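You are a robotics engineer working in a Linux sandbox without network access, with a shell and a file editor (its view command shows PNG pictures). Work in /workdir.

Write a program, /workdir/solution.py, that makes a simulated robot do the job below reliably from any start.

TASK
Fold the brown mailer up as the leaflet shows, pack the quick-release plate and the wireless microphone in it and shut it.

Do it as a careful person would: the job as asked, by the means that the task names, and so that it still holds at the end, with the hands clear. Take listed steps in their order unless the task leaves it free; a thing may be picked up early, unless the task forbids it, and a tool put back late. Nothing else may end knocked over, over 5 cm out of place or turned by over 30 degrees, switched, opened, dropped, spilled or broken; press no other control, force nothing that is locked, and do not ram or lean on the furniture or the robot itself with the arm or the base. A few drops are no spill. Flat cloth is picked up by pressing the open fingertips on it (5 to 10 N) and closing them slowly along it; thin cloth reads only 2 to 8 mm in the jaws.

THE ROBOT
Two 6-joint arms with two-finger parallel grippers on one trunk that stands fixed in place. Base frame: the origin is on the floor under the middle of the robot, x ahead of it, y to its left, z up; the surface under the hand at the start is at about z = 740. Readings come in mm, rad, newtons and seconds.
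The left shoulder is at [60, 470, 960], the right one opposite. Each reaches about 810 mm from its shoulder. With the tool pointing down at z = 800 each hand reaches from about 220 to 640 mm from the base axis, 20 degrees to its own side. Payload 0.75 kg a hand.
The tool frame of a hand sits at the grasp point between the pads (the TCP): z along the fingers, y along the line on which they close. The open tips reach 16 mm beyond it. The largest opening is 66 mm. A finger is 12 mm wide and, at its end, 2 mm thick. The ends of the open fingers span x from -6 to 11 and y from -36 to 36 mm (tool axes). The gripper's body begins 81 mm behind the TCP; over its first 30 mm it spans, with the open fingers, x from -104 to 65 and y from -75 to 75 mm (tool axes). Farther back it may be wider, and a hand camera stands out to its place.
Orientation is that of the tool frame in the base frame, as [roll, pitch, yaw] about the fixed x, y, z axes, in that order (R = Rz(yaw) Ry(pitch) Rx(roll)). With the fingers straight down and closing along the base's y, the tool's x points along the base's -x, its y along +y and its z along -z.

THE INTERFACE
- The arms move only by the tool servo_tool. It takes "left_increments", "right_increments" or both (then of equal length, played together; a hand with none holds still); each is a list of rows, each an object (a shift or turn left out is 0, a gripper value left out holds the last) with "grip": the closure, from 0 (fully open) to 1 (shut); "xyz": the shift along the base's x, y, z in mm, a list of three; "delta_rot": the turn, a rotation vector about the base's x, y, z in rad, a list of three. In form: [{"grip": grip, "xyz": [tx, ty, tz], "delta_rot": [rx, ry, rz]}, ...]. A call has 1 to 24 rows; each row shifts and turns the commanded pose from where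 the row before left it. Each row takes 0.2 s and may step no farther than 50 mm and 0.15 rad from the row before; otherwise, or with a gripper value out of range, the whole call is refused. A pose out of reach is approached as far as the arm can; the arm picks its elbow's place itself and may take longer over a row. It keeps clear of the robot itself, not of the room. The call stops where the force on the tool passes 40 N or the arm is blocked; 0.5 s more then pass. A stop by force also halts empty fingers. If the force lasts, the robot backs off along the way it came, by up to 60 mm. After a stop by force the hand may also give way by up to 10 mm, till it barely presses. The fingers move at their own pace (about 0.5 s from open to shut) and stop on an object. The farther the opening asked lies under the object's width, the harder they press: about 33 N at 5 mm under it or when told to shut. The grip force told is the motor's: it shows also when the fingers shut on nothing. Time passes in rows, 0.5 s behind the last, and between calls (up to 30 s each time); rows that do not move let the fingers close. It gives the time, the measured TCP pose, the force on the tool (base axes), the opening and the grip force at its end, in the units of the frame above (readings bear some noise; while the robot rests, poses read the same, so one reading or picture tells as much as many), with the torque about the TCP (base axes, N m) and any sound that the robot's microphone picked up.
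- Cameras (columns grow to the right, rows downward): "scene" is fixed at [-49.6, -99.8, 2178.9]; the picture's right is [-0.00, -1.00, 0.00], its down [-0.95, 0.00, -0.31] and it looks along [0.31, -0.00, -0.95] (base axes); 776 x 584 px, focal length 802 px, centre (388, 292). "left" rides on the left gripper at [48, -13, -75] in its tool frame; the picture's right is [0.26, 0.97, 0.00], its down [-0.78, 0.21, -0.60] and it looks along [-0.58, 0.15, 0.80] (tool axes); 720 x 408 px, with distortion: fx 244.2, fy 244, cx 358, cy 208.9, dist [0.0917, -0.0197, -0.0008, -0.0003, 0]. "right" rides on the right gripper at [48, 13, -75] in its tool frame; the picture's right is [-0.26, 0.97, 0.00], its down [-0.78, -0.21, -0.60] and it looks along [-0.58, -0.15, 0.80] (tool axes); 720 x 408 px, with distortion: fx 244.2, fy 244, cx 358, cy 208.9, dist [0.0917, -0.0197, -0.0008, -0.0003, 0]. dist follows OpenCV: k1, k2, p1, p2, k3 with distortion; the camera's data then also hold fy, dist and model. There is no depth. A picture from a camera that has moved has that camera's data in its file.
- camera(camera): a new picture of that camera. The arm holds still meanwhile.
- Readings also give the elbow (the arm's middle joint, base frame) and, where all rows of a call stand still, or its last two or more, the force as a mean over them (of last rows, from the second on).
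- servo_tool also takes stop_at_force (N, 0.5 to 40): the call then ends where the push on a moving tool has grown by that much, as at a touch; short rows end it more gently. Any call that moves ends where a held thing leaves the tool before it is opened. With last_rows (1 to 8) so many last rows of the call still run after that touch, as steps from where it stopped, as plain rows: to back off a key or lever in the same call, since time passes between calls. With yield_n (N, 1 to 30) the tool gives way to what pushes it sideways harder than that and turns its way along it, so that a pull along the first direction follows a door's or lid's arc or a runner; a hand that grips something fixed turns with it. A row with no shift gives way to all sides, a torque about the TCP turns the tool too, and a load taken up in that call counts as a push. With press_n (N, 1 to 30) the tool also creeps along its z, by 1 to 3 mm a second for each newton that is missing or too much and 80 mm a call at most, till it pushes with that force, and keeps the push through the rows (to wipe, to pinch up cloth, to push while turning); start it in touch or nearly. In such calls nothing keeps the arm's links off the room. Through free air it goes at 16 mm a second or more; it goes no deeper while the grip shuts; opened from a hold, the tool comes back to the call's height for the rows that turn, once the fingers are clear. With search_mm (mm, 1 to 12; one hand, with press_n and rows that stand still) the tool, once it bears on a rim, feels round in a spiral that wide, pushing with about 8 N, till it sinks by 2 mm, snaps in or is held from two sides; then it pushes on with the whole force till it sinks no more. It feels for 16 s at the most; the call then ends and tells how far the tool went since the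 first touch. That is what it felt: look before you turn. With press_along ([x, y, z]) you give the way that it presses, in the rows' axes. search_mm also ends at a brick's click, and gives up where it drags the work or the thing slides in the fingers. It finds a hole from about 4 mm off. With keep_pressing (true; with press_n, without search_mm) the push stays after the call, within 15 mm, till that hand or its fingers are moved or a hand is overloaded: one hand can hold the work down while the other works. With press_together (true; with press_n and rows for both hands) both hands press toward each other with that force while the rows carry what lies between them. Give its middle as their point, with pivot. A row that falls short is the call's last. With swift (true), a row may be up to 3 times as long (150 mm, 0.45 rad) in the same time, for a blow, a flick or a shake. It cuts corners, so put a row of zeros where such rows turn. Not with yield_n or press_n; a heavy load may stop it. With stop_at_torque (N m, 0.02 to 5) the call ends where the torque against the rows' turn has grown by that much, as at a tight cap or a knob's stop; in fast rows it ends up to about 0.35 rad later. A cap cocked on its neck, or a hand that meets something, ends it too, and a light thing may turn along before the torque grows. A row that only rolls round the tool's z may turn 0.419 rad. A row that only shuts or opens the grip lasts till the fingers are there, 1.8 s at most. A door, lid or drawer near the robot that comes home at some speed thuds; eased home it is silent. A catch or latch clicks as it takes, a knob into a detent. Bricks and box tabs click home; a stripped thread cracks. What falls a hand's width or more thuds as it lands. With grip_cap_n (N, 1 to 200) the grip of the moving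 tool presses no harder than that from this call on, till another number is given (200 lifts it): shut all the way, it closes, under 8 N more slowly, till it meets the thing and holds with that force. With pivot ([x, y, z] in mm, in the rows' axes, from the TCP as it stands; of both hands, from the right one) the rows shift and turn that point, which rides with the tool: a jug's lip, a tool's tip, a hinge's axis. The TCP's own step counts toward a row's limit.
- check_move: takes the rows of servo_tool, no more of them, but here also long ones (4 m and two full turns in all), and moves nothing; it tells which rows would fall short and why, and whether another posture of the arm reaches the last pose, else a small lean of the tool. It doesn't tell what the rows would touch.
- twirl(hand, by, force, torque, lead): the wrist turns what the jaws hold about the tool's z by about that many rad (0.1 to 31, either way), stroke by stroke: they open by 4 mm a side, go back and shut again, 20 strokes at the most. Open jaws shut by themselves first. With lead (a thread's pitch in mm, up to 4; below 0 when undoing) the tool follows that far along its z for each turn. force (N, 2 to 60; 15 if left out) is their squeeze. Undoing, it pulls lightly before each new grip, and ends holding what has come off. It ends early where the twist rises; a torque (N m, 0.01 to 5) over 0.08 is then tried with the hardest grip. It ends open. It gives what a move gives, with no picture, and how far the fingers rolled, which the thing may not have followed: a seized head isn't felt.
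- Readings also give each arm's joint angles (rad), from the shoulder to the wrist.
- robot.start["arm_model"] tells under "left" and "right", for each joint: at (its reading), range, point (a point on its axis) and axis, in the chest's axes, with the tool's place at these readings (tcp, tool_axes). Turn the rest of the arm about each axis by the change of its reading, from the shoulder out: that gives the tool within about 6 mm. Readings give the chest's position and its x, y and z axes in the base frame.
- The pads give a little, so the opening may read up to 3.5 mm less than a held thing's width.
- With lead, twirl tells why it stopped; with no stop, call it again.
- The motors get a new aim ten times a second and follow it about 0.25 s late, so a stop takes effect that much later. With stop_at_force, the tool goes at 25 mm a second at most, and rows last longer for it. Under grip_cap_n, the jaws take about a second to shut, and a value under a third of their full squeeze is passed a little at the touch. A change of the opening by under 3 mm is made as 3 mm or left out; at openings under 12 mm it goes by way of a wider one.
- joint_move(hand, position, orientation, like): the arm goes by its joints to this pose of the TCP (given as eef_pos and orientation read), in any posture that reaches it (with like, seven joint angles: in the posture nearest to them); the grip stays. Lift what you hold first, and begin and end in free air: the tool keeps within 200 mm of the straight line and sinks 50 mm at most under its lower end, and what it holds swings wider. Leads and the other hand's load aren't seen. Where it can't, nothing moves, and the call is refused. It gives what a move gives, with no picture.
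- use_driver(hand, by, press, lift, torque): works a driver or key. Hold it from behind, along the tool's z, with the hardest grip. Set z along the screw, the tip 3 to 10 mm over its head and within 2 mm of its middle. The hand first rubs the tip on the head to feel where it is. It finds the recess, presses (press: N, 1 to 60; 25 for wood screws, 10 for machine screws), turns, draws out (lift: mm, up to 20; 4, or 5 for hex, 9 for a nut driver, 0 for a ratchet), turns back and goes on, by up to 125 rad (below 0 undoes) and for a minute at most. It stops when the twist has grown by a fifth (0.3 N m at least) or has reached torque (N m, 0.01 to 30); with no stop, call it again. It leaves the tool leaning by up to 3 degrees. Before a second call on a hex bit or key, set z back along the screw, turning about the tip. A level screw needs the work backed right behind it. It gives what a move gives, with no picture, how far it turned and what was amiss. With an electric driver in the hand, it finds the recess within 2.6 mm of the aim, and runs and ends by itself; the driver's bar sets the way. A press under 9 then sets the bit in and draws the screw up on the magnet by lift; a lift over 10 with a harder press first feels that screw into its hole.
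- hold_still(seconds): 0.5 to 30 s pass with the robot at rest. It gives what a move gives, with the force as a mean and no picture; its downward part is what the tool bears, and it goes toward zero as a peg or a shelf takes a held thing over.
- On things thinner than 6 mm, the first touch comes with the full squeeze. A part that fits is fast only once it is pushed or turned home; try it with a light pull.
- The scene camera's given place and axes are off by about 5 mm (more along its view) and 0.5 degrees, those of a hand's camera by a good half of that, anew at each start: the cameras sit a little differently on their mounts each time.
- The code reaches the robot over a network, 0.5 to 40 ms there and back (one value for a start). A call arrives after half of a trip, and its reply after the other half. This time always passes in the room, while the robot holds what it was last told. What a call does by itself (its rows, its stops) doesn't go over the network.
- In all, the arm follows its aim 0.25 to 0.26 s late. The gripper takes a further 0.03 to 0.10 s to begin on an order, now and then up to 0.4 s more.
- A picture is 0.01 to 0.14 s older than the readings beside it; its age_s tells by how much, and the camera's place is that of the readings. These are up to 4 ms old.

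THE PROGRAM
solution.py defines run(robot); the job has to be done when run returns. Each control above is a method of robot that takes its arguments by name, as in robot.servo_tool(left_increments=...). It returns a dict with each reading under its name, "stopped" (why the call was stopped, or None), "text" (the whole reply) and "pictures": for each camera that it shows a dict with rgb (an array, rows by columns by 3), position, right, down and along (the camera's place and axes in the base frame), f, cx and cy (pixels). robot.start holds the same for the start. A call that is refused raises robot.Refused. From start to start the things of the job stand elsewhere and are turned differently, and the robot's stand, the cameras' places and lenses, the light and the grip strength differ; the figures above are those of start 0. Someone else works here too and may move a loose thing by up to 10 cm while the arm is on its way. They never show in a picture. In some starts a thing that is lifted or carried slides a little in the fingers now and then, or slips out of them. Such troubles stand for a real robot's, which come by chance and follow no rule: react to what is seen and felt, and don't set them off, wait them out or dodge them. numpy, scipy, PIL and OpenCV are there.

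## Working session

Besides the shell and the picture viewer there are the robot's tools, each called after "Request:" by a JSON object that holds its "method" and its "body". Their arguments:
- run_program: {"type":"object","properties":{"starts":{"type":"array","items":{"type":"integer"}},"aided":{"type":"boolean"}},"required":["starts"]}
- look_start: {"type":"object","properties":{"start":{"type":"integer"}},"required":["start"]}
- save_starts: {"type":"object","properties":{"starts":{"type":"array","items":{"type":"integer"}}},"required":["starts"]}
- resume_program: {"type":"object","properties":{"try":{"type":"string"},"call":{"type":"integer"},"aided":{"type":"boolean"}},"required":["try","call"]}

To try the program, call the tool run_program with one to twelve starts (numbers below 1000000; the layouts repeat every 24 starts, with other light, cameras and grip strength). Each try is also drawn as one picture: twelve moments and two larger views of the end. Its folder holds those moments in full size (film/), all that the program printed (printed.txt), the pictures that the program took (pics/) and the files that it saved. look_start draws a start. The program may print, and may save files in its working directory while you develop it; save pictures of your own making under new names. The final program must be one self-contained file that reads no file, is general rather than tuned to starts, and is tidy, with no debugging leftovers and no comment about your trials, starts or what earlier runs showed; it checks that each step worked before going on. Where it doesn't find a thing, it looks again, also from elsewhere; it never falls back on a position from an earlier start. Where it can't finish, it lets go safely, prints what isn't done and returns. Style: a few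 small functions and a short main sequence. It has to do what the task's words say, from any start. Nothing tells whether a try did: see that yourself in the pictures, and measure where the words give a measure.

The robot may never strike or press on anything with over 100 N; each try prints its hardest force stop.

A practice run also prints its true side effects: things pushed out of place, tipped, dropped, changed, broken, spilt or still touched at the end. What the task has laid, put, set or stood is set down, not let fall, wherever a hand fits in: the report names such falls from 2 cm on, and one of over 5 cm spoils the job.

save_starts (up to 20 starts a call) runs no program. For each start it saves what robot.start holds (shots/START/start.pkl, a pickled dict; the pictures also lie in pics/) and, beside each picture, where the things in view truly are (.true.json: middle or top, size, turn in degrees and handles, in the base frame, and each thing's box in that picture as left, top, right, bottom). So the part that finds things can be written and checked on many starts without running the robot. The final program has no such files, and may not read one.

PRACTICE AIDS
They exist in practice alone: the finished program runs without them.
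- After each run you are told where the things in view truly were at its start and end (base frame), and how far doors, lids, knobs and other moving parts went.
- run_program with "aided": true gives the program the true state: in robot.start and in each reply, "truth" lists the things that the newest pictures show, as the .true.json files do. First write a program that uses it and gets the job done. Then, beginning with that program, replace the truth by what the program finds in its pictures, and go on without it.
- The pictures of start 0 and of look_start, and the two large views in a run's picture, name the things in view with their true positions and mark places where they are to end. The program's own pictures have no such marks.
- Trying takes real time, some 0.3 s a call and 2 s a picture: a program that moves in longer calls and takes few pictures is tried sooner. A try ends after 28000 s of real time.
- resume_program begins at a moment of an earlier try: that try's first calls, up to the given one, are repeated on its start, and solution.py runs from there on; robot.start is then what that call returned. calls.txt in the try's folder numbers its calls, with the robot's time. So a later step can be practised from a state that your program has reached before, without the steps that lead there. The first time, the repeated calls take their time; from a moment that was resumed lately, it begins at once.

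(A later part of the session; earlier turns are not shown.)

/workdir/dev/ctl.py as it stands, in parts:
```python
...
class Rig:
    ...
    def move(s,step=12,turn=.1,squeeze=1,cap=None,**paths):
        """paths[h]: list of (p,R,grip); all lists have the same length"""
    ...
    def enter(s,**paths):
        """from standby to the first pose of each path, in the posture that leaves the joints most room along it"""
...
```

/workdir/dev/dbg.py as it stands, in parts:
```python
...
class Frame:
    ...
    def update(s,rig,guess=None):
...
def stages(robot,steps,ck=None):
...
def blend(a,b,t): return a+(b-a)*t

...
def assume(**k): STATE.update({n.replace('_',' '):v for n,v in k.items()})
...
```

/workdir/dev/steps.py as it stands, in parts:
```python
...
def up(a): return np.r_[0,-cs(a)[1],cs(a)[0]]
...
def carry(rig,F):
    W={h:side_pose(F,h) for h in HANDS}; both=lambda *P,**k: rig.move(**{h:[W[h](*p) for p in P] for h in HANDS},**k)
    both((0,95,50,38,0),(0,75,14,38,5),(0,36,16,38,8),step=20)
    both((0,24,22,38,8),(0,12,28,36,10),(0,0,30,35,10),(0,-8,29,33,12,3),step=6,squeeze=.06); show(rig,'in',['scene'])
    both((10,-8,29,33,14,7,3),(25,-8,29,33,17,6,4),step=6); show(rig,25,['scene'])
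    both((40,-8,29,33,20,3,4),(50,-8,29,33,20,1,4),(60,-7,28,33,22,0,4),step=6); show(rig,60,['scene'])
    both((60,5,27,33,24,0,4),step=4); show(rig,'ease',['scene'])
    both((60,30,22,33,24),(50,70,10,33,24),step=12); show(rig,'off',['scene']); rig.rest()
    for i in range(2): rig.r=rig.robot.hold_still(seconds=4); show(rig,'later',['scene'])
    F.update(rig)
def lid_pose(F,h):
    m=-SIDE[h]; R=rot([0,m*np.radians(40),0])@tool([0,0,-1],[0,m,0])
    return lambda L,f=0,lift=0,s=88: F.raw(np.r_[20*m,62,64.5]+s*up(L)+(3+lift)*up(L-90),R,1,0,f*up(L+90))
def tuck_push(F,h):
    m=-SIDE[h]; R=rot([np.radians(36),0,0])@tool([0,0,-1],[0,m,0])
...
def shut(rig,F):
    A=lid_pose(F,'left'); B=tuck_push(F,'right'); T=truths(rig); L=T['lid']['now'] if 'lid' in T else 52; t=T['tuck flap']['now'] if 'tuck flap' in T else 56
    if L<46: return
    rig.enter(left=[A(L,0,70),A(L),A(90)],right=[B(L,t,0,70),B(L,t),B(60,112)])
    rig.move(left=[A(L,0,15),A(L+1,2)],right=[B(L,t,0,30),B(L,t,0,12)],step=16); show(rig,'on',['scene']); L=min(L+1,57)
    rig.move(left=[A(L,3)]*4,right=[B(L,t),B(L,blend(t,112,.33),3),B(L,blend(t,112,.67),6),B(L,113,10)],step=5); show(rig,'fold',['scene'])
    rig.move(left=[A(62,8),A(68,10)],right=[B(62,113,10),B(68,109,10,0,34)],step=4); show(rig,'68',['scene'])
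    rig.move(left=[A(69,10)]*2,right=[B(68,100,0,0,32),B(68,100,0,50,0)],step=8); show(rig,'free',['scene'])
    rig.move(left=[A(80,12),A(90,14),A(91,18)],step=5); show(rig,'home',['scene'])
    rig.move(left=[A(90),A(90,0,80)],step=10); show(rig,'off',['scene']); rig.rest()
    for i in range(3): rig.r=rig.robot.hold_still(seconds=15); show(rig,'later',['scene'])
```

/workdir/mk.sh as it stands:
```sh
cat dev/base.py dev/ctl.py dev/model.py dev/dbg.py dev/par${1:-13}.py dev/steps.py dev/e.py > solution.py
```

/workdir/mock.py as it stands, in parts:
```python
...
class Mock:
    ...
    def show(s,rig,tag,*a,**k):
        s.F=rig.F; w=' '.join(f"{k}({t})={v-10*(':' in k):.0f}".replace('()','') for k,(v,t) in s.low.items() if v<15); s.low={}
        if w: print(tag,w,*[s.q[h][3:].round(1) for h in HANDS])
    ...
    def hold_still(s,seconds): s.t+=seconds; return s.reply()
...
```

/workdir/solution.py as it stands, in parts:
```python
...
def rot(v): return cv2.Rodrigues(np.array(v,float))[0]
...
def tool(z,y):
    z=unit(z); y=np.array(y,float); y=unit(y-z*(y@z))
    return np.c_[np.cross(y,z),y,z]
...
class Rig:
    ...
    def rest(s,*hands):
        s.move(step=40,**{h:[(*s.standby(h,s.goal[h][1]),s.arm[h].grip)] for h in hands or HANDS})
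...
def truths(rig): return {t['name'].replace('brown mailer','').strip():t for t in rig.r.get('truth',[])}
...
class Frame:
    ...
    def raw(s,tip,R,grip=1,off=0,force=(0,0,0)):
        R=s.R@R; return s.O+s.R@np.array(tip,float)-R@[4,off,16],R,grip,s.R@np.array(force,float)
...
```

Request:
{"method": "resume_program", "body": {"try": "057_start13", "call": 179, "aided": true}}

```text
start 13: the program ran to its end; ended at 411 s after 42 calls; force stops 0; side effects: none; picture: runs/062_start13/film.png
truly, at the start (base frame, mm): brown mailer middle [287.0, -17.0, 741.0], turned -85.0 degrees; quick-release plate middle [507.0, 217.0, 748.0], turned 1.0 degrees; brown mailer inside top [291.0, -17.0, 743.0], turned -85.0 degrees; wireless microphone middle [451.0, -298.0, 749.0], turned 132.0 degrees; brown mailer left back ear middle [367.0, 113.0, 741.0], turned to 0.0 degrees (shut 90.0, open 0.0); brown mailer left lid wing middle [461.0, 110.0, 741.0], turned to 0.0 degrees (shut 90.0, open 0.0); brown mailer left wall top middle [272.0, 147.0, 741.0], turned to 0.0 degrees (shut 90.0, open 0.0); brown mailer left inner wall middle [269.0, 181.0, 741.0], turned to 0.0 degrees (shut 90.0, open 0.0); brown mailer left outer wall middle [275.0, 112.0, 741.0], turned to 0.0 degrees (shut 90.0, open 0.0); brown mailer back wall middle [380.0, -9.0, 741.0], turned to -0.0 degrees (shut 90.0, open 0.0); brown mailer lid middle [470.0, 0.0, 741.0], turned to -0.0 degrees (shut 90.0, open 0.0); brown mailer left front ear middle [184.0, 97.0, 741.0], turned to -0.0 degrees (shut 90.0, open 0.0); brown mailer tuck flap middle [558.0, 7.0, 741.0], turned to -0.0 degrees (shut 90.0, open 0.0); brown mailer right inner wall middle [305.0, -215.0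, 741.0], turned to 0.0 degrees (shut 90.0, open 0.0); brown mailer right wall top middle [302.0, -181.0, 741.0], turned to 0.0 degrees (shut 90.0, open 0.0); brown mailer right outer wall middle [298.0, -147.0, 741.0], turned to 0.0 degrees (shut 90.0, open 0.0)
truly, at the end (base frame, mm): brown mailer middle [419.0, -8.0, 741.0], turned -90.0 degrees; brown mailer tuck flap middle [381.0, -8.0, 902.0], turned to 52.7 degrees (shut 90.0, open 0.0); brown mailer right lid wing middle [425.0, -97.0, 840.0], turned to 86.5 degrees (shut 90.0, open 0.0); brown mailer left lid wing middle [424.0, 80.0, 840.0], turned to 86.5 degrees (shut 90.0, open 0.0); brown mailer right wall top middle [419.0, -103.0, 805.0], turned to 79.8 degrees (shut 90.0, open 0.0); brown mailer left wall top middle [418.0, 87.0, 805.0], turned to 79.6 degrees (shut 90.0, open 0.0); brown mailer lid middle [444.0, -8.0, 853.0], turned to 34.6 degrees (shut 90.0, open 0.0); brown mailer right outer wall middle [420.0, -107.0, 773.0], turned to 89.6 degrees (shut 90.0, open 0.0); brown mailer right inner wall middle [419.0, -100.0, 775.0], turned to 99.5 degrees (shut 90.0, open 0.0); brown mailer left outer wall middle [418.0, 90.0, 773.0], turned to 89.6 degrees (shut 90.0, open 0.0); brown mailer left inner wall middle [418.0, 83.0, 775.0], turned to 99.6 degrees (shut 90.0, open 0.0); brown mailer front wall middle [357.0, -9.0, 773.0], turned to 89.6 degrees (shut 90.0, open 0.0)
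truly, parts that move: brown mailer left back ear turns from 90 (shut) to 0 (open) degrees: 0 at the start, 0 to 0 on the way, 0 at the end; brown mailer left lid wing turns from 90 (shut) to 0 (open) degrees: 0 at the start, -0.3 to 100.1 on the way, 86.5 at the end; brown mailer left wall top turns from 90 (shut) to 0 (open) degrees: 0 at the start, 0 to 79.6 on the way, 79.6 at the end; brown mailer left inner wall turns from 90 (shut) to 0 (open) degrees: 0 at the start, 0 to 99.6 on the way, 99.6 at the end; brown mailer left outer wall turns from 90 (shut) to 0 (open) degrees: 0 at the start, 0 to 89.7 on the way, 89.6 at the end; brown mailer back wall turns from 90 (shut) to 0 (open) degrees: -0 at the start, -0 to 91.2 on the way, 91.2 at the end; brown mailer lid turns from 90 (shut) to 0 (open) degrees: -0 at the start, -2.5 to 57.3 on the way, 34.6 at the end; brown mailer left front ear turns from 90 (shut) to 0 (open) degrees: -0 at the start, -0 to -0 on the way, -0 at the end
see [418.0, -8.0, 741.0] -90.0 0 | F90 B89 lo90 lt80 li100 ro90 rt80 ri100 L-1 | l[-2,0,-3]F[5,-3,-2] r[1,0,-2]F[8,5,-1]
## see call 180 t 341.5
in [418.0, -8.0, 741.0] -90.0 0 | F90 B89 lo90 lt80 li100 ro90 rt80 ri100 L-1 | l[-2,0,-2]F[4,-2,-2] r[0,1,-2]F[-12,-8,1]
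45 [425.0, -10.0, 741.0] -90.0 0 | F90 B90 lo90 lt80 li100 ro90 rt80 ri100 L7 T38 | l[-2,0,-2]F[3,-1,-2] r[-4,0,-1]F[6,5,1]w2
112 [430.0, -10.0, 741.0] -89.0 0 | F90 B90 lo90 lt80 li100 ro90 rt80 ri100 L8 T106 | l[-2,0,-2]F[3,-1,-1] r[-1,0,-2]F[-7,-5,10]w2
off [430.0, -10.0, 741.0] -89.0 0 | F90 B90 lo90 lt80 li100 ro90 rt80 ri100 L1 T53 | l[-2,0,-2]F[3,-1,-2] r[0,0,-2]F[10,7,-4]
## tuck call 192 t 362.4
in [430.0, -10.0, 741.0] -89.0 0 | F90 B90 lo90 lt80 li100 ro90 rt80 ri100 L1 T53 | l[-1,1,-3]F[-12,6,5] r[0,1,-3]F[-11,-4,4]
45 [428.0, -10.0, 742.0] -90.0 0 | F90 B90 lo90 lt80 li100 ro90 rt80 ri100 L-2 lw43 rw43 T53 | l[-3,-1,-3]F[7,-6,-11]w2 r[-2,2,-2]F[8,6,-11]w2
88 [431.0, -9.0, 742.0] -90.0 0 | F90 B90 li100 rt80 L-2 lw87 rw86 T53 | l[-2,-1,-4]F[-5,10,4]w2 r[-1,1,-2]F[-4,-9,5]w2
off [430.0, -10.0, 741.0] -90.0 0 | F90 B90 lo90 lt80 li100 ro90 rt80 ri100 L-1 lw42 rw42 T53 | l[1,0,-2]F[6,-6,-9] r[1,1,0]F[6,6,-8]
## wings call 205 t 385.0
in [431.0, -10.0, 741.0] -90.0 0 | F90 B90 lo90 lt80 li100 ro90 rt80 ri100 L1 lw100 rw101 T53 | l[1,3,-5]F[-14,9,8] r[1,-3,-5]F[-14,-7,6]
25 [428.0, -10.0, 741.0] -90.0 0 | F90 lo90 lt80 li100 ro90 rt80 ri100 L23 lw98 rw100 T53 | l[0,3,-8]F[13,-3,-5] r[-1,-3,-9]F[12,2,-6]
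60 [422.0, -10.0, 741.0] -90.0 0 | F90 B91 lo90 lt80 ro90 rt80 ri100 L57 lw96 rw102 T53 | l[-1,2,-3]F[12,-3,-6] r[-2,-2,-5]F[10,3,-6]
ease [419.0, -9.0, 741.0] -90.0 0 | F90 B91 lo90 lt80 ro90 rt80 ri100 L56 lw88 rw88 T53 | l[-3,-1,-3]F[6,-6,-6] r[-4,0,-4]F[8,6,-8]
off [419.0, -8.0, 741.0] -90.0 0 | F90 lo90 lt80 li100 ro90 rt80 ri100 L35 lw86 rw86 T53 | l[0,1,1]F[-4,1,-4] r[-1,-1,-1]F[-6,1,-4]
later [419.0, -8.0, 741.0] -90.0 0 | F90 lo90 lt80 li100 ro90 rt80 ri100 L35 lw86 rw86 T53 | l[-2,0,-4]F[7,-2,-3] r[-2,-2,-1]F[8,3,-3]
later [419.0, -8.0, 741.0] -90.0 0 | F90 lo90 lt80 li100 ro90 rt80 ri100 L35 lw86 rw86 T53 | l[-2,0,-4]F[6,-1,-2] r[-2,-2,-1]F[7,2,-3]
## carry call 221 t 410.9
## shut call 221 t 410.9
```

```bash
cd /workdir
python3 - <<'E'
s=open('dev/steps.py').read()
s=s.replace("R,1,0,f*up(L+90))\ndef tuck_push","R,1,0,f*up(L+90)-f*up(L)*np.interp(L,[35,60],[.8,0]))\ndef tuck_push")
s=s.replace("""    if L<46: return
    rig.enter(left=[A(L,0,70),A(L),A(90)],right=[B(L,t,0,70),B(L,t),B(60,112)])
    rig.move(left=[A(L,0,15),A(L+1,2)],right=[B(L,t,0,30),B(L,t,0,12)],step=16); show(rig,'on',['scene']); L=min(L+1,57)
""","""    rig.enter(left=[A(L,0,50),A(L),A(90)],right=[B(55,t,0,70),B(55,t),B(60,112)])
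    rig.move(left=[A(L,0,15),A(L+1,2)],step=16); rig.move(left=[A(45,4),A(55,6)],step=6); L=55
    rig.move(right=[B(L,t,0,30),B(L,t,0,12)],step=16); show(rig,'on',['scene'])
""").replace("rig.move(left=[A(L,3)]*4","rig.move(left=[A(L,6)]*4")
open('dev/steps.py','w').write(s)
E
cat > dev/e.py <<'E'
FLIP=-1
def see(rig,F): show(rig,'see',['scene']); F.update(rig)
def run(robot):
    assume(front=90,back=90,lid=55,tuck=53,right_wing=90,left_wing=90,right_outer=90,left_outer=90)
    stages(robot,[see,shut],'062_start13/carry.pkl')
E
sed -i 's/else 52; t=/else 35; t=/' dev/steps.py; sh mk.sh; python3 mock.py | grep -v "update\|tip"
```

```text
## see call 221 t 0
fold hands(r.cam/rail)=14 [-2.3 -0.7 -1.4] [ 2.4 -0.9  0. ]
68 hands(r.cam/rail)=14 [-2.3 -0.6 -1.5] [ 2.3 -0.8  0.1]
free hands(r.cam/rail)=14 [-2.3 -0.6 -1.5] [ 2.4 -0.9  0.1]
home l:lid(rail)=-5 l:tuck(rail)=-1 l:left wing(rail)=-2 [-2.2 -0.6 -1.6] [ 2.4 -0.9  0.1]
off l:lid(rail)=-4 l:tuck(rail)=-1 l:left wing(rail)=-1 [-2.4 -0.7 -1.3] [ 2.4 -0.9  0.1]
## shut call 236 t 70.6
time 71 calls 16
```

Request:
{"method": "resume_program", "body": {"try": "062_start13", "call": 221, "aided": true}}

```text
start 13: the program ran to its end; ended at 490 s after 27 calls; force stops 0; side effects: none; picture: runs/063_start13/film.png
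truly, at the start (base frame, mm): brown mailer middle [287.0, -17.0, 741.0], turned -85.0 degrees; quick-release plate middle [507.0, 217.0, 748.0], turned 1.0 degrees; brown mailer inside top [291.0, -17.0, 743.0], turned -85.0 degrees; wireless microphone middle [451.0, -298.0, 749.0], turned 132.0 degrees; brown mailer left back ear middle [367.0, 113.0, 741.0], turned to 0.0 degrees (shut 90.0, open 0.0); brown mailer left lid wing middle [461.0, 110.0, 741.0], turned to 0.0 degrees (shut 90.0, open 0.0); brown mailer left wall top middle [272.0, 147.0, 741.0], turned to 0.0 degrees (shut 90.0, open 0.0); brown mailer left inner wall middle [269.0, 181.0, 741.0], turned to 0.0 degrees (shut 90.0, open 0.0); brown mailer left outer wall middle [275.0, 112.0, 741.0], turned to 0.0 degrees (shut 90.0, open 0.0); brown mailer back wall middle [380.0, -9.0, 741.0], turned to -0.0 degrees (shut 90.0, open 0.0); brown mailer lid middle [470.0, 0.0, 741.0], turned to -0.0 degrees (shut 90.0, open 0.0); brown mailer left front ear middle [184.0, 97.0, 741.0], turned to -0.0 degrees (shut 90.0, open 0.0); brown mailer tuck flap middle [558.0, 7.0, 741.0], turned to -0.0 degrees (shut 90.0, open 0.0); brown mailer right inner wall middle [305.0, -215.0, 741.0], turned to 0.0 degrees (shut 90.0, open 0.0); brown mailer right wall top middle [302.0, -181.0, 741.0], turned to 0.0 degrees (shut 90.0, open 0.0); brown mailer right outer wall middle [298.0, -147.0, 741.0], turned to 0.0 degrees (shut 90.0, open 0.0)
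truly, at the end (base frame, mm): brown mailer middle [448.0, 4.0, 741.0], turned -70.0 degrees; brown mailer left wall top middle [415.0, 94.0, 805.0], turned to 79.6 degrees (shut 90.0, open 0.0); brown mailer left outer wall middle [414.0, 97.0, 773.0], turned to 89.7 degrees (shut 90.0, open 0.0); brown mailer left inner wall middle [417.0, 90.0, 775.0], turned to 99.6 degrees (shut 90.0, open 0.0); brown mailer tuck flap middle [374.0, -23.0, 832.0], turned to 40.9 degrees (shut 90.0, open 0.0); brown mailer lid middle [451.0, 6.0, 824.0], turned to 70.1 degrees (shut 90.0, open 0.0); brown mailer right wall top middle [481.0, -85.0, 805.0], turned to 79.8 degrees (shut 90.0, open 0.0); brown mailer front wall middle [391.0, -17.0, 773.0], turned to 90.6 degrees (shut 90.0, open 0.0); brown mailer right lid wing middle [474.0, -80.0, 802.0], turned to 88.6 degrees (shut 90.0, open 0.0); leaflet middle [742.0, -335.0, 873.0], turned -100.0 degrees; brown mailer right outer wall middle [482.0, -88.0, 773.0], turned to 89.6 degrees (shut 90.0, open 0.0); brown mailer back wall middle [505.0, 25.0, 773.0], turned to 91.1 degrees (shut 90.0, open 0.0); brown mailer right inner wall middle [479.0, -81.0, 775.0], turned to 99.5 degrees (shut 90.0, open 0.0)
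truly, parts that move: brown mailer left back ear turns from 90 (shut) to 0 (open) degrees: 0 at the start, 0 to 0 on the way, 0 at the end; brown mailer left lid wing turns from 90 (shut) to 0 (open) degrees: 0 at the start, 0 to 100.9 on the way, 86.2 at the end; brown mailer left wall top turns from 90 (shut) to 0 (open) degrees: 0 at the start, 0 to 79.6 on the way, 79.6 at the end; brown mailer left inner wall turns from 90 (shut) to 0 (open) degrees: 0 at the start, 0 to 99.6 on the way, 99.6 at the end; brown mailer left outer wall turns from 90 (shut) to 0 (open) degrees: 0 at the start, 0 to 89.7 on the way, 89.7 at the end; brown mailer back wall turns from 90 (shut) to 0 (open) degrees: -0 at the start, -0 to 91.2 on the way, 91.1 at the end; brown mailer lid turns from 90 (shut) to 0 (open) degrees: -0 at the start, -2.5 to 87.5 on the way, 70.1 at the end; brown mailer left front ear turns from 90 (shut) to 0 (open) degrees: -0 at the start, -0 to -0 on the way, -0 at the end
see [419.0, -8.0, 741.0] -89.0 0 | F90 B91 lo90 lt80 li100 ro90 rt80 ri100 L33 rw86 T53 | l[-3,0,-3]F[6,-2,-3] r[-2,-2,-1]F[5,2,-3]
## see call 222 t 411.3
refused it found no way there; nothing moved
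on [415.0, -8.0, 741.0] -89.0 0 | F90 B91 lo90 lt80 ro90 rt80 ri100 L57 rw88 T53 | l[-6,1,-4]F[12,-8,-1] r[-1,-2,-3]F[1,3,4]
fold [443.0, 6.0, 741.0] -71.0 0 | F90 lo90 lt80 ro90 rt80 ri100 L64 rw88 T71 | l[-7,0,-4]F[7,-7,-2] r[12,-7,0]F[-8,-12,3]
68 [445.0, 7.0, 741.0] -70.0 0 | F90 B91 lo90 lt80 ro90 rt80 ri100 L80 rw89 T53 | l[-11,1,-13]F[5,-2,5] r[15,-10,-1]F[1,3,4]
free [445.0, 7.0, 741.0] -70.0 0 | F90 B91 lo90 lt80 ro90 rt80 ri100 L81 rw89 T53 | l[-11,2,-14]F[4,-2,6] r[-1,-2,-1]F[5,12,-5]
home [447.0, 5.0, 741.0] -70.0 0 | F90 B91 lo90 lt80 ro90 rt80 ri100 L88 rw89 T24 | l[-4,0,6]F[-3,2,26] r[-2,-2,-1]F[5,12,-5]
off [448.0, 4.0, 741.0] -70.0 0 | F91 B91 lo90 lt80 ro90 rt80 ri100 L70 rw89 T41 | l[1,0,1]F[-2,1,-6] r[-3,-2,-1]F[4,10,-5]
later [448.0, 4.0, 741.0] -70.0 0 | F91 B91 lo90 lt80 li100 ro90 rt80 ri100 L70 rw89 T41 | l[-3,3,-3]F[4,-2,-3] r[3,2,4]F[3,2,-2]
later [448.0, 4.0, 741.0] -70.0 0 | F91 B91 lo90 lt80 li100 ro90 rt80 ri100 L70 rw89 T41 | l[-3,3,-2]F[4,-3,-2] r[3,2,5]F[2,2,0]
later [448.0, 4.0, 741.0] -70.0 0 | F91 B91 lo90 lt80 li100 ro90 rt80 ri100 L70 rw89 T41 | l[-4,3,-1]F[2,-1,-2] r[3,2,7]F[3,1,0]
## shut call 248 t 490.0
```

```bash
cd /workdir
python3 - <<'E'
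s=open('dev/steps.py').read()
s=s[:s.index('def lid_pose(F,h)')]
s+='''def backstop(F,h):
    m=-SIDE[h]; R=rot([0,m*np.radians(45),0])@rot([0,0,0])@tool([0,0,-1],[1,0,0])@rot([0,np.radians(-18),0])
    return lambda off,z=38,f=0: F.raw([0,63+6+off,z],R,1-36/66,0,(0,-f,0))
def tuck_push(F,h):
    m=-SIDE[h]; R=rot([np.radians(40),0,0])@tool([0,0,-1],[0,m,0])
    return lambda L,T,f=0,down=0,lift=0,r=36: F.raw(np.r_[0,62,64.5]+119.8*up(L)+r*up(L+T)+(2+lift)*up(L+T-90),R,1-42/66,-m*21,f*up(L+T+90)+down*up(L+T))
def shut(rig,F):
    A=backstop(F,'left'); B=tuck_push(F,'right'); T=truths(rig); L=T['lid']['now'] if 'lid' in T else 34; t=T['tuck flap']['now'] if 'tuck flap' in T else 53
    rig.enter(left=[A(45,150),A(0)],right=[B(L,t,0,0,50),B(L,t),B(60,112)])
    rig.move(left=[A(15),A(0)],right=[B(L,t,0,0,20),B(L,t,0,0,8)],step=16); show(rig,'on',['scene'])
    rig.move(left=[A(0,f=f) for f in (0,1,4)],right=[B(L,t),B(44,75,4),B(50,95,8)],step=5); show(rig,'95',['scene'])
    rig.move(left=[A(0,f=8)],right=[B(55,112,11,2)],step=5); show(rig,'112',['scene'])
    rig.move(left=[A(0,f=8)]*2,right=[B(62,113,11,5),B(68,110,11,7,0,34)],step=4); show(rig,'68',['scene'])
    rig.move(left=[A(0),A(25)],right=[B(68,104,2,2,0,32),B(50,100,0,0,20,0)],step=8); show(rig,'free',['scene'])
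    R=rot([np.radians(10),0,0])@tool([0,0,-1],[0,1,0]); top=lambda L,f=0,lift=0: F.raw(np.r_[0,62,66+lift]+98*up(L),R,1,0,(0,0,-f))
    rig.move(left=[A(45,150)],right=[top(60,0,30)],step=20); rig.rest('left')
    rig.move(right=[top(68),top(80,10),top(90,14),top(91,18)],step=5); show(rig,'home',['scene'])
    rig.move(right=[top(90),top(90,0,80)],step=10); show(rig,'off',['scene']); rig.rest()
    for i in range(2): rig.r=rig.robot.hold_still(seconds=30); show(rig,'later',['scene'])
'''
open('dev/steps.py','w').write(s)
E
sed -i 's/lid=55/lid=34/' dev/e.py; sh mk.sh; python3 mock.py | grep -v "update\|tip"; python3 -c "
exec(open('solution.py').read())
F=Frame(0,0,0); print(backstop(F,'left')(0)[1].round(2))"
```

```text
## see call 221 t 0
NO ROOM left -1.19
IK left 2.4 [0.5  0.35 1.74 0.88 1.21 3.05]
IK left 96.7 [0.56 1.05 0.49 0.77 1.47 3.05]
on J6l=4 elbl=10 l:lid(dummy)=1 l:left wing(dummy)=-2 [1.  1.9 3.1] [ 2.4 -1.  -0.1]
IK left 202.0 [0.57 1.22 0.03 1.01 1.9  3.05]
95 J6l=4 elbl=2 l:lid(dummy)=1 l:left wing(dummy)=-2 [1.  1.9 3.1] [ 2.3 -0.9  0. ]
IK left 202.0 [0.57 1.22 0.03 1.01 1.9  3.05]
112 J6l=4 elbl=2 l:lid(dummy)=1 l:left wing(dummy)=-2 [1.  1.9 3.1] [ 2.3 -0.9  0.1]
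IK left 202.0 [0.57 1.22 0.03 1.01 1.9  3.05]
68 J6l=4 elbl=2 l:lid(dummy)=1 l:left wing(dummy)=-2 [1.  1.9 3.1] [ 2.3 -0.9  0.1]
IK left 202.0 [0.57 1.22 0.03 1.01 1.9  3.05]
free J6l=4 elbl=2 l:lid(dummy)=1 l:left wing(dummy)=-2 [0.8 1.6 3.1] [ 2.4 -1.  -0.1]
IK left 162.3 [0.58 1.22 0.03 0.77 1.55 3.05]
IK left 71.1 [0.55 1.19 0.3  0.81 1.58 3.05]
home J6l=4 elbl=2 J4r=8 r:lid(rail)=-3 r:tuck(rail)=-15 [0.9 1.2 3. ] [ 3.  -1.1 -0.5]
off J6l=9 J4r=8 r:lid(rail)=-2 r:tuck(rail)=-14 [0.9 1.2 3. ] [ 3.  -1.3 -0.5]
later J6l=9 J4r=6 [0.9 1.2 3. ] [ 3.  -0.8 -1.1]
## shut call 236 t 91.5
time 92 calls 16
[[ 0.22  0.71  0.67]
 [ 0.95  0.   -0.31]
 [-0.22  0.71 -0.67]]
```

```bash
cd /workdir && python3 - <<'E'
s=open('dev/steps.py').read()
s=s.replace("R=rot([0,m*np.radians(45),0])@rot([0,0,0])@tool([0,0,-1],[1,0,0])@rot([0,np.radians(-18),0])","R=rot([0,m*np.radians(52),0])@tool([0,0,-1],[1,0,0])@rot([0,np.radians(-20),0])")
s=s.replace("lambda off,z=38,f=0: F.raw([0,63+6+off,z],","lambda off,u=0,f=0: F.raw([m*u,63+6+off,38+u/2],")
s=s.replace("A(45,150)","A(25,130)")
s=s.replace("R=rot([np.radians(10),0,0])@tool([0,0,-1],[0,1,0]); top","R=rot([np.radians(30),0,0])@tool([0,0,-1],[0,1,0]); top")
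open('dev/steps.py','w').write(s)
E
sh mk.sh; python3 mock.py | grep -v "update\|tip"
```

```text
## see call 221 t 0
NO ROOM left -1.17
IK left 27.2 [ 0.52  1.22  0.56 -2.2  -1.33  0.09]
IK left 38.1 [ 0.58  1.22  0.57 -2.18 -1.27  0.1 ]
IK left 38.1 [ 0.58  1.22  0.57 -2.18 -1.27  0.1 ]
IK left 38.1 [ 0.58  1.22  0.57 -2.18 -1.27  0.1 ]
IK left 38.1 [ 0.58  1.22  0.57 -2.18 -1.27  0.1 ]
free elbl=15 [-2.2 -1.7  0.6] [ 2.4 -1.  -0.1]
IK left 186.5 [ 0.53  1.22  0.03 -2.2  -1.76  0.72]
IK left 185.9 [ 0.36  1.22  0.03 -1.9  -1.83  1.55]
home elbl=1 r:tuck(rail)=-12 [-1.4 -1.8  2.7] [ 2.5 -0.9 -0.1]
off elbl=1 r:tuck(rail)=-12 [-1.4 -1.8  2.7] [ 2.6 -1.  -0.2]
IK left 387.7 [ 0.43  1.22  0.03 -1.38 -1.83  2.74]
later elbl=7 [-1.4 -1.8  2.7] [ 2.7 -0.5 -0.8]
## shut call 236 t 91.9
time 92 calls 16
```

```bash
cd /workdir && python3 - <<'E'
s=open('dev/steps.py').read()
s=s.replace("""    both((40,-8,29,33,20,3,4),(50,-8,29,33,20,1,4),(60,-7,28,33,22,0,4),step=6); show(rig,60,['scene'])
""","""    x=F.O[0]
    for t,P in ((.3,(40,-8,29,33,20,2,4)),(.6,(50,-8,29,33,20,1,4)),(1,(60,-7,28,33,22,0,4))): F.O[0]=blend(x,365,t); both(P,step=6)
    show(rig,60,['scene'])
""").replace("    for i in range(2): rig.r=rig.robot.hold_still(seconds=4); show(rig,'later',['scene'])\n","    show(rig,'later',['scene'])\n")
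open('dev/steps.py','w').write(s)
E
sed -i "s/\[see,shut\],'062_start13\/carry.pkl'/[see,carry,shut],'062_start13\/wings.pkl'/" dev/e.py; sh mk.sh; python3 mock.py | grep -v "update\|tip"
```

```text
## see call 205 t 0
## carry call 214 t 18.099999999999998
home r:tuck(rail)=-12 [-2.1 -1.2 -0.3] [ 2.5 -0.9  0.1]
off r:tuck(rail)=-12 [-2.1 -1.2 -0.3] [ 2.6 -1.  -0.1]
## shut call 229 t 109.8
time 110 calls 25
```

Request:
{"method": "resume_program", "body": {"try": "062_start13", "call": 205, "aided": true}}

```text
start 13: the program ran to its end; ended at 439 s after 33 calls; force stops 1, the hardest at 43 N; side effects: return box lid is still touched; return box flap is still touched; picture: runs/064_start13/film.png
truly, at the start (base frame, mm): brown mailer middle [287.0, -17.0, 741.0], turned -85.0 degrees; quick-release plate middle [507.0, 217.0, 748.0], turned 1.0 degrees; brown mailer inside top [291.0, -17.0, 743.0], turned -85.0 degrees; wireless microphone middle [451.0, -298.0, 749.0], turned 132.0 degrees; brown mailer left back ear middle [367.0, 113.0, 741.0], turned to 0.0 degrees (shut 90.0, open 0.0); brown mailer left lid wing middle [461.0, 110.0, 741.0], turned to 0.0 degrees (shut 90.0, open 0.0); brown mailer left wall top middle [272.0, 147.0, 741.0], turned to 0.0 degrees (shut 90.0, open 0.0); brown mailer left inner wall middle [269.0, 181.0, 741.0], turned to 0.0 degrees (shut 90.0, open 0.0); brown mailer left outer wall middle [275.0, 112.0, 741.0], turned to 0.0 degrees (shut 90.0, open 0.0); brown mailer back wall middle [380.0, -9.0, 741.0], turned to -0.0 degrees (shut 90.0, open 0.0); brown mailer lid middle [470.0, 0.0, 741.0], turned to -0.0 degrees (shut 90.0, open 0.0); brown mailer left front ear middle [184.0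, 97.0, 741.0], turned to -0.0 degrees (shut 90.0, open 0.0); brown mailer tuck flap middle [558.0, 7.0, 741.0], turned to -0.0 degrees (shut 90.0, open 0.0); brown mailer right inner wall middle [305.0, -215.0, 741.0], turned to 0.0 degrees (shut 90.0, open 0.0); brown mailer right wall top middle [302.0, -181.0, 741.0], turned to 0.0 degrees (shut 90.0, open 0.0); brown mailer right outer wall middle [298.0, -147.0, 741.0], turned to 0.0 degrees (shut 90.0, open 0.0)
truly, at the end (base frame, mm): brown mailer middle [280.0, -2.0, 742.0], turned -93.0 degrees; quick-release plate middle [268.0, 41.0, 751.0], turned 87.0 degrees; brown mailer inside top [284.0, -2.0, 743.0], turned -93.0 degrees; wireless microphone middle [245.0, -37.0, 752.0], turned 87.0 degrees; brown mailer lid middle [316.0, -4.0, 859.0], turned to 26.1 degrees (shut 90.0, open 0.0); brown mailer tuck flap middle [298.0, -3.0, 886.0], turned to 172.0 degrees (shut 90.0, open 0.0); brown mailer back wall middle [342.0, -5.0, 773.0], turned to 89.5 degrees (shut 90.0, open 0.0); brown mailer right lid wing middle [293.0, -103.0, 851.0], turned to 57.0 degrees (shut 90.0, open 0.0); brown mailer left lid wing middle [304.0, 98.0, 852.0], turned to 52.8 degrees (shut 90.0, open 0.0); brown mailer right inner wall middle [275.0, -94.0, 773.0], turned to 84.7 degrees (shut 90.0, open 0.0); brown mailer left wall top middle [285.0, 93.0, 804.0], turned to 95.2 degrees (shut 90.0, open 0.0); brown mailer front wall middle [218.0, 1.0, 773.0], turned to 89.6 degrees (shut 90.0, open 0.0); brown mailer left inner wall middle [284.0, 90.0, 773.0], turned to 85.1 degrees (shut 90.0, open 0.0); brown mailer left outer wall middle [285.0, 96.0, 773.0], turned to 89.6 degrees (shut 90.0, open 0.0)
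truly, parts that move: brown mailer left back ear turns from 90 (shut) to 0 (open) degrees: 0 at the start, 0 to 0 on the way, 0 at the end; brown mailer left lid wing turns from 90 (shut) to 0 (open) degrees: 0 at the start, 0 to 100.2 on the way, 52.8 at the end; brown mailer left wall top turns from 90 (shut) to 0 (open) degrees: 0 at the start, 0 to 95.2 on the way, 95.2 at the end; brown mailer left inner wall turns from 90 (shut) to 0 (open) degrees: 0 at the start, 0 to 99.6 on the way, 85.1 at the end; brown mailer left outer wall turns from 90 (shut) to 0 (open) degrees: 0 at the start, 0 to 89.7 on the way, 89.6 at the end; brown mailer back wall turns from 90 (shut) to 0 (open) degrees: -0 at the start, -0 to 91.2 on the way, 89.5 at the end; brown mailer lid turns from 90 (shut) to 0 (open) degrees: -0 at the start, -2.5 to 56.6 on the way, 26.1 at the end; brown mailer left front ear turns from 90 (shut) to 0 (open) degrees: -0 at the start, -0 to -0 on the way, -0 at the end
see [430.0, -10.0, 741.0] -90.0 0 | F90 B90 lo90 lt80 li100 ro90 rt80 ri100 L-1 lw43 rw43 T53 | l[1,0,-1]F[6,-6,-9] r[1,1,0]F[5,6,-9]
## see call 206 t 385.2
in [432.0, -9.0, 741.0] -90.0 0 | F90 B90 lo90 lt80 li100 ro90 rt80 ri100 L1 lw100 rw101 T53 | l[0,3,-6]F[-14,8,7] r[1,-3,-6]F[-13,-7,6]
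25 [428.0, -10.0, 741.0] -90.0 0 | F90 lo90 lt80 li100 ro90 rt80 ri100 L22 rw101 T53 | l[0,3,-8]F[14,-2,-5] r[-1,-3,-9]F[13,1,-6]
60 [355.0, -11.0, 741.0] -90.0 0 | F90 B91 lo90 lt80 ro90 rt80 L57 T53 | l[-1,1,-3]F[10,-3,-6] r[-2,-1,-5]F[10,3,-8]
ease [354.0, -9.0, 741.0] -90.0 0 | F90 B91 lo90 lt80 ro90 rt80 ri100 L56 rw88 T53 | l[-2,0,-3]F[8,-6,-5] r[-4,-1,-4]F[6,6,-6]
off [353.0, -9.0, 741.0] -90.0 0 | F90 B91 lo90 lt80 ro90 rt80 L32 rw86 T53 | l[-1,0,-1]F[-4,-1,-6] r[0,0,-1]F[-4,0,-7]
later [353.0, -9.0, 741.0] -90.0 0 | F90 B91 lo90 lt80 ro90 rt80 L32 rw86 T53 | l[1,-1,-4]F[10,-4,-1] r[1,-2,-5]F[10,3,-1]
## carry call 221 t 405.4
on [353.0, -9.0, 741.0] -90.0 0 | F90 lo90 lt80 ro90 rt80 ri100 L32 rw86 T53 | l[0,1,-2]F[16,-10,-8] r[-1,-2,-4]F[1,3,4]
95 [351.0, -10.0, 741.0] -89.0 0 | F90 B91 lo90 lt80 li100 ro90 rt80 ri100 L50 lw88 rw88 T105 | l[-2,2,0]F[6,0,-2] r[3,-3,-2]F[-4,6,8]
112 [341.0, -12.0, 741.0] -88.0 0 | F90 B91 lo90 lt80 li100 ro90 rt80 ri100 L41 lw88 rw88 T138 | l[-12,-1,-3]F[-3,6,4] r[11,-10,-4]F[-3,4,6]
68 [339.0, -13.0, 741.0] -89.0 0 | F90 B91 lo90 lt80 li100 ro90 rt80 ri100 L51 lw88 rw88 T138 | l[-14,-3,-4]F[0,4,2] r[16,-11,-2]F[1,5,9]
NEWS stopped in row 4 (right hand) the held thing left the tool; the commanded pose is now the measured one
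slip stopped in row 4 (right hand): the held 
free [342.0, -2.0, 781.0] -90.0 25 | F90 B89 lo90 lt80 li100 ro90 rt80 L9 lw56 rw60 T129 | l[2,-4,16]F[-17,11,4] r[-1,1,0]F[-1,-1,-10]
NEWS stops so far 1, the hardest at 43 N
NEWS stopped in row 19 (right hand) the force on the tool passed its limit at 43 N (the readings are from after the stop); the commanded pose is now the measured one
STOP stopped in row 19 (right hand): the force on the tool passed its limit at 43 N (the readings are from after the stop); the commanded pose is now the measured one []
```

```bash
cd /workdir
python3 - <<'E'
s=open('dev/steps.py').read()
a=s.index("    rig.move(left=[A(0,f=f) for f in (0,1,4)]"); b=s.index("    R=rot([np.radians(30),0,0])@tool([0,0,-1],[0,1,0]); top")
s=s[:a]+'''    rig.move(left=[A(0,f=f) for f in (0,0,1)],right=[B(L,t),B(44,75,2),B(50,95,4)],step=5); show(rig,'95',['scene'])
    rig.move(left=[A(0,f=2)],right=[B(56,112,5,1)],step=5); show(rig,'112',['scene'])
    rig.move(left=[A(0,f=2)]*2,right=[B(62,112,5,3),B(69,109,5,5,0,34)],step=4); show(rig,'68',['scene'])
    p,R,g,_=B(69,109,0,0,0,34); rig.move(left=[A(0),A(25)],right=[(p-12*R[:,2],R,g),(p-60*R[:,2],R,g)],step=8); show(rig,'free',['scene'])
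'''+s[b:]
open('dev/steps.py','w').write(s)
E
sed -i "s/\[see,carry,shut\],'062_start13\/wings.pkl'/[see,shut],'064_start13\/carry.pkl'/" dev/e.py; sh mk.sh; python3 mock.py | grep -v "update\|tip"
```

```text
## see call 221 t 0
home r:tuck(rail)=-12 [-2.1 -1.2 -0.3] [ 2.5 -0.9  0.1]
off r:tuck(rail)=-12 [-2.1 -1.2 -0.3] [ 2.6 -1.  -0.1]
## shut call 236 t 91.1
time 91 calls 16
```

Request:
{"method": "resume_program", "body": {"try": "064_start13", "call": 221, "aided": true}}

```text
start 13: the program ran to its end; ended at 504 s after 26 calls; force stops 0; side effects: none; picture: runs/065_start13/film.png
truly, at the start (base frame, mm): brown mailer middle [287.0, -17.0, 741.0], turned -85.0 degrees; quick-release plate middle [507.0, 217.0, 748.0], turned 1.0 degrees; brown mailer inside top [291.0, -17.0, 743.0], turned -85.0 degrees; wireless microphone middle [451.0, -298.0, 749.0], turned 132.0 degrees; brown mailer left back ear middle [367.0, 113.0, 741.0], turned to 0.0 degrees (shut 90.0, open 0.0); brown mailer left lid wing middle [461.0, 110.0, 741.0], turned to 0.0 degrees (shut 90.0, open 0.0); brown mailer left wall top middle [272.0, 147.0, 741.0], turned to 0.0 degrees (shut 90.0, open 0.0); brown mailer left inner wall middle [269.0, 181.0, 741.0], turned to 0.0 degrees (shut 90.0, open 0.0); brown mailer left outer wall middle [275.0, 112.0, 741.0], turned to 0.0 degrees (shut 90.0, open 0.0); brown mailer back wall middle [380.0, -9.0, 741.0], turned to -0.0 degrees (shut 90.0, open 0.0); brown mailer lid middle [470.0, 0.0, 741.0], turned to -0.0 degrees (shut 90.0, open 0.0); brown mailer left front ear middle [184.0, 97.0, 741.0], turned to -0.0 degrees (shut 90.0, open 0.0); brown mailer tuck flap middle [558.0, 7.0, 741.0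], turned to -0.0 degrees (shut 90.0, open 0.0); brown mailer right inner wall middle [305.0, -215.0, 741.0], turned to 0.0 degrees (shut 90.0, open 0.0); brown mailer right wall top middle [302.0, -181.0, 741.0], turned to 0.0 degrees (shut 90.0, open 0.0); brown mailer right outer wall middle [298.0, -147.0, 741.0], turned to 0.0 degrees (shut 90.0, open 0.0)
truly, at the end (base frame, mm): brown mailer middle [352.0, -10.0, 741.0], turned -90.0 degrees; brown mailer left wall top middle [351.0, 85.0, 805.0], turned to 79.7 degrees (shut 90.0, open 0.0); brown mailer left outer wall middle [351.0, 88.0, 773.0], turned to 89.7 degrees (shut 90.0, open 0.0); brown mailer left lid wing middle [352.0, 77.0, 779.0], turned to 89.1 degrees (shut 90.0, open 0.0); brown mailer left inner wall middle [351.0, 81.0, 775.0], turned to 99.6 degrees (shut 90.0, open 0.0); brown mailer right wall top middle [352.0, -105.0, 805.0], turned to 79.8 degrees (shut 90.0, open 0.0); brown mailer lid middle [352.0, -10.0, 802.0], turned to 91.0 degrees (shut 90.0, open 0.0); brown mailer right outer wall middle [352.0, -109.0, 773.0], turned to 89.6 degrees (shut 90.0, open 0.0); brown mailer right inner wall middle [352.0, -102.0, 775.0], turned to 99.5 degrees (shut 90.0, open 0.0); brown mailer right lid wing middle [353.0, -98.0, 779.0], turned to 89.1 degrees (shut 90.0, open 0.0); brown mailer front wall middle [290.0, -11.0, 773.0], turned to 89.2 degrees (shut 90.0, open 0.0); brown mailer tuck flap middle [293.0, -11.0, 772.0], turned to 88.6 degrees (shut 90.0, open 0.0); leaflet middle [742.0, -335.0, 873.0], turned -100.0 degrees; brown mailer back wall middle [413.0, -10.0, 773.0], turned to 91.2 degrees (shut 90.0, open 0.0)
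truly, parts that move: brown mailer left back ear turns from 90 (shut) to 0 (open) degrees: 0 at the start, 0 to 0 on the way, 0 at the end; brown mailer left lid wing turns from 90 (shut) to 0 (open) degrees: 0 at the start, 0 to 100.2 on the way, 89.1 at the end; brown mailer left wall top turns from 90 (shut) to 0 (open) degrees: 0 at the start, 0 to 79.7 on the way, 79.7 at the end; brown mailer left inner wall turns from 90 (shut) to 0 (open) degrees: 0 at the start, 0 to 99.6 on the way, 99.6 at the end; brown mailer left outer wall turns from 90 (shut) to 0 (open) degrees: 0 at the start, 0 to 89.7 on the way, 89.7 at the end; brown mailer back wall turns from 90 (shut) to 0 (open) degrees: -0 at the start, -0 to 91.2 on the way, 91.2 at the end; brown mailer lid turns from 90 (shut) to 0 (open) degrees: -0 at the start, -1.2 to 91 on the way, 91 at the end; brown mailer left front ear turns from 90 (shut) to 0 (open) degrees: -0 at the start, -0 to -0 on the way, -0 at the end
see [353.0, -9.0, 741.0] -90.0 0 | F90 B91 lo90 lt80 ro90 rt80 L32 lw86 rw86 T53 | l[1,-1,-4]F[10,-4,-2] r[1,-2,-4]F[9,3,-2]
## see call 222 t 405.5
on [353.0, -9.0, 741.0] -90.0 0 | F90 lt80 ro90 rt80 ri100 L32 lw86 rw86 T53 | l[-1,1,-2]F[17,-11,-7] r[-1,-1,-4]F[1,3,5]
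95 [353.0, -9.0, 741.0] -90.0 0 | F90 B91 lo90 lt80 li100 ro90 rt80 ri100 L50 lw88 rw88 T98 | l[0,1,0]F[6,-3,-4] r[0,-2,-1]F[-4,4,6]
112 [352.0, -9.0, 741.0] -90.0 0 | F90 B91 lo90 lt80 li100 ro90 rt80 ri100 L49 lw88 rw88 T118 | l[-1,2,0]F[7,-2,-4] r[2,-3,-1]F[-3,4,8]
68 [352.0, -9.0, 741.0] -89.0 0 | F90 B91 lo90 lt80 li100 ro90 rt80 ri100 L65 lw88 rw88 T116 | l[-1,2,1]F[7,-2,-5] r[2,-4,-3]F[-2,3,8]
NEWS stopped in row 4 (right hand) the held thing left the tool; the commanded pose is now the measured one
slip stopped in row 4 (right hand): the held 
free [352.0, -10.0, 741.0] -90.0 0 | F90 B91 lo90 lt80 li100 ro90 rt80 ri100 L62 lw88 rw88 T104 | l[4,-4,12]F[-17,10,5] r[2,-1,6]F[2,6,-6]
home [352.0, -10.0, 741.0] -90.0 0 | F89 B91 lo90 lt80 li100 ro90 rt80 ri100 L91 lw89 rw89 T89 | l[3,-4,12]F[7,-4,-2] r[-2,-3,-3]F[3,8,12]
off [352.0, -10.0, 741.0] -90.0 0 | F89 B91 lo90 lt80 li100 ro90 rt80 ri100 L91 lw89 rw89 T89 | l[3,-3,12]F[6,-2,-3] r[0,5,10]F[-1,-2,-7]
later [352.0, -10.0, 741.0] -90.0 0 | F89 B91 lo90 lt80 li100 ro90 rt80 ri100 L91 lw89 rw89 T89 | l[1,-3,14]F[3,-1,-2] r[-1,3,9]F[3,2,-2]
later [352.0, -10.0, 741.0] -90.0 0 | F89 B91 lo90 lt80 li100 ro90 rt80 ri100 L91 lw89 rw89 T89 | l[0,-3,15]F[2,-2,0] r[-1,2,10]F[1,1,-1]
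## shut call 247 t 503.5
```

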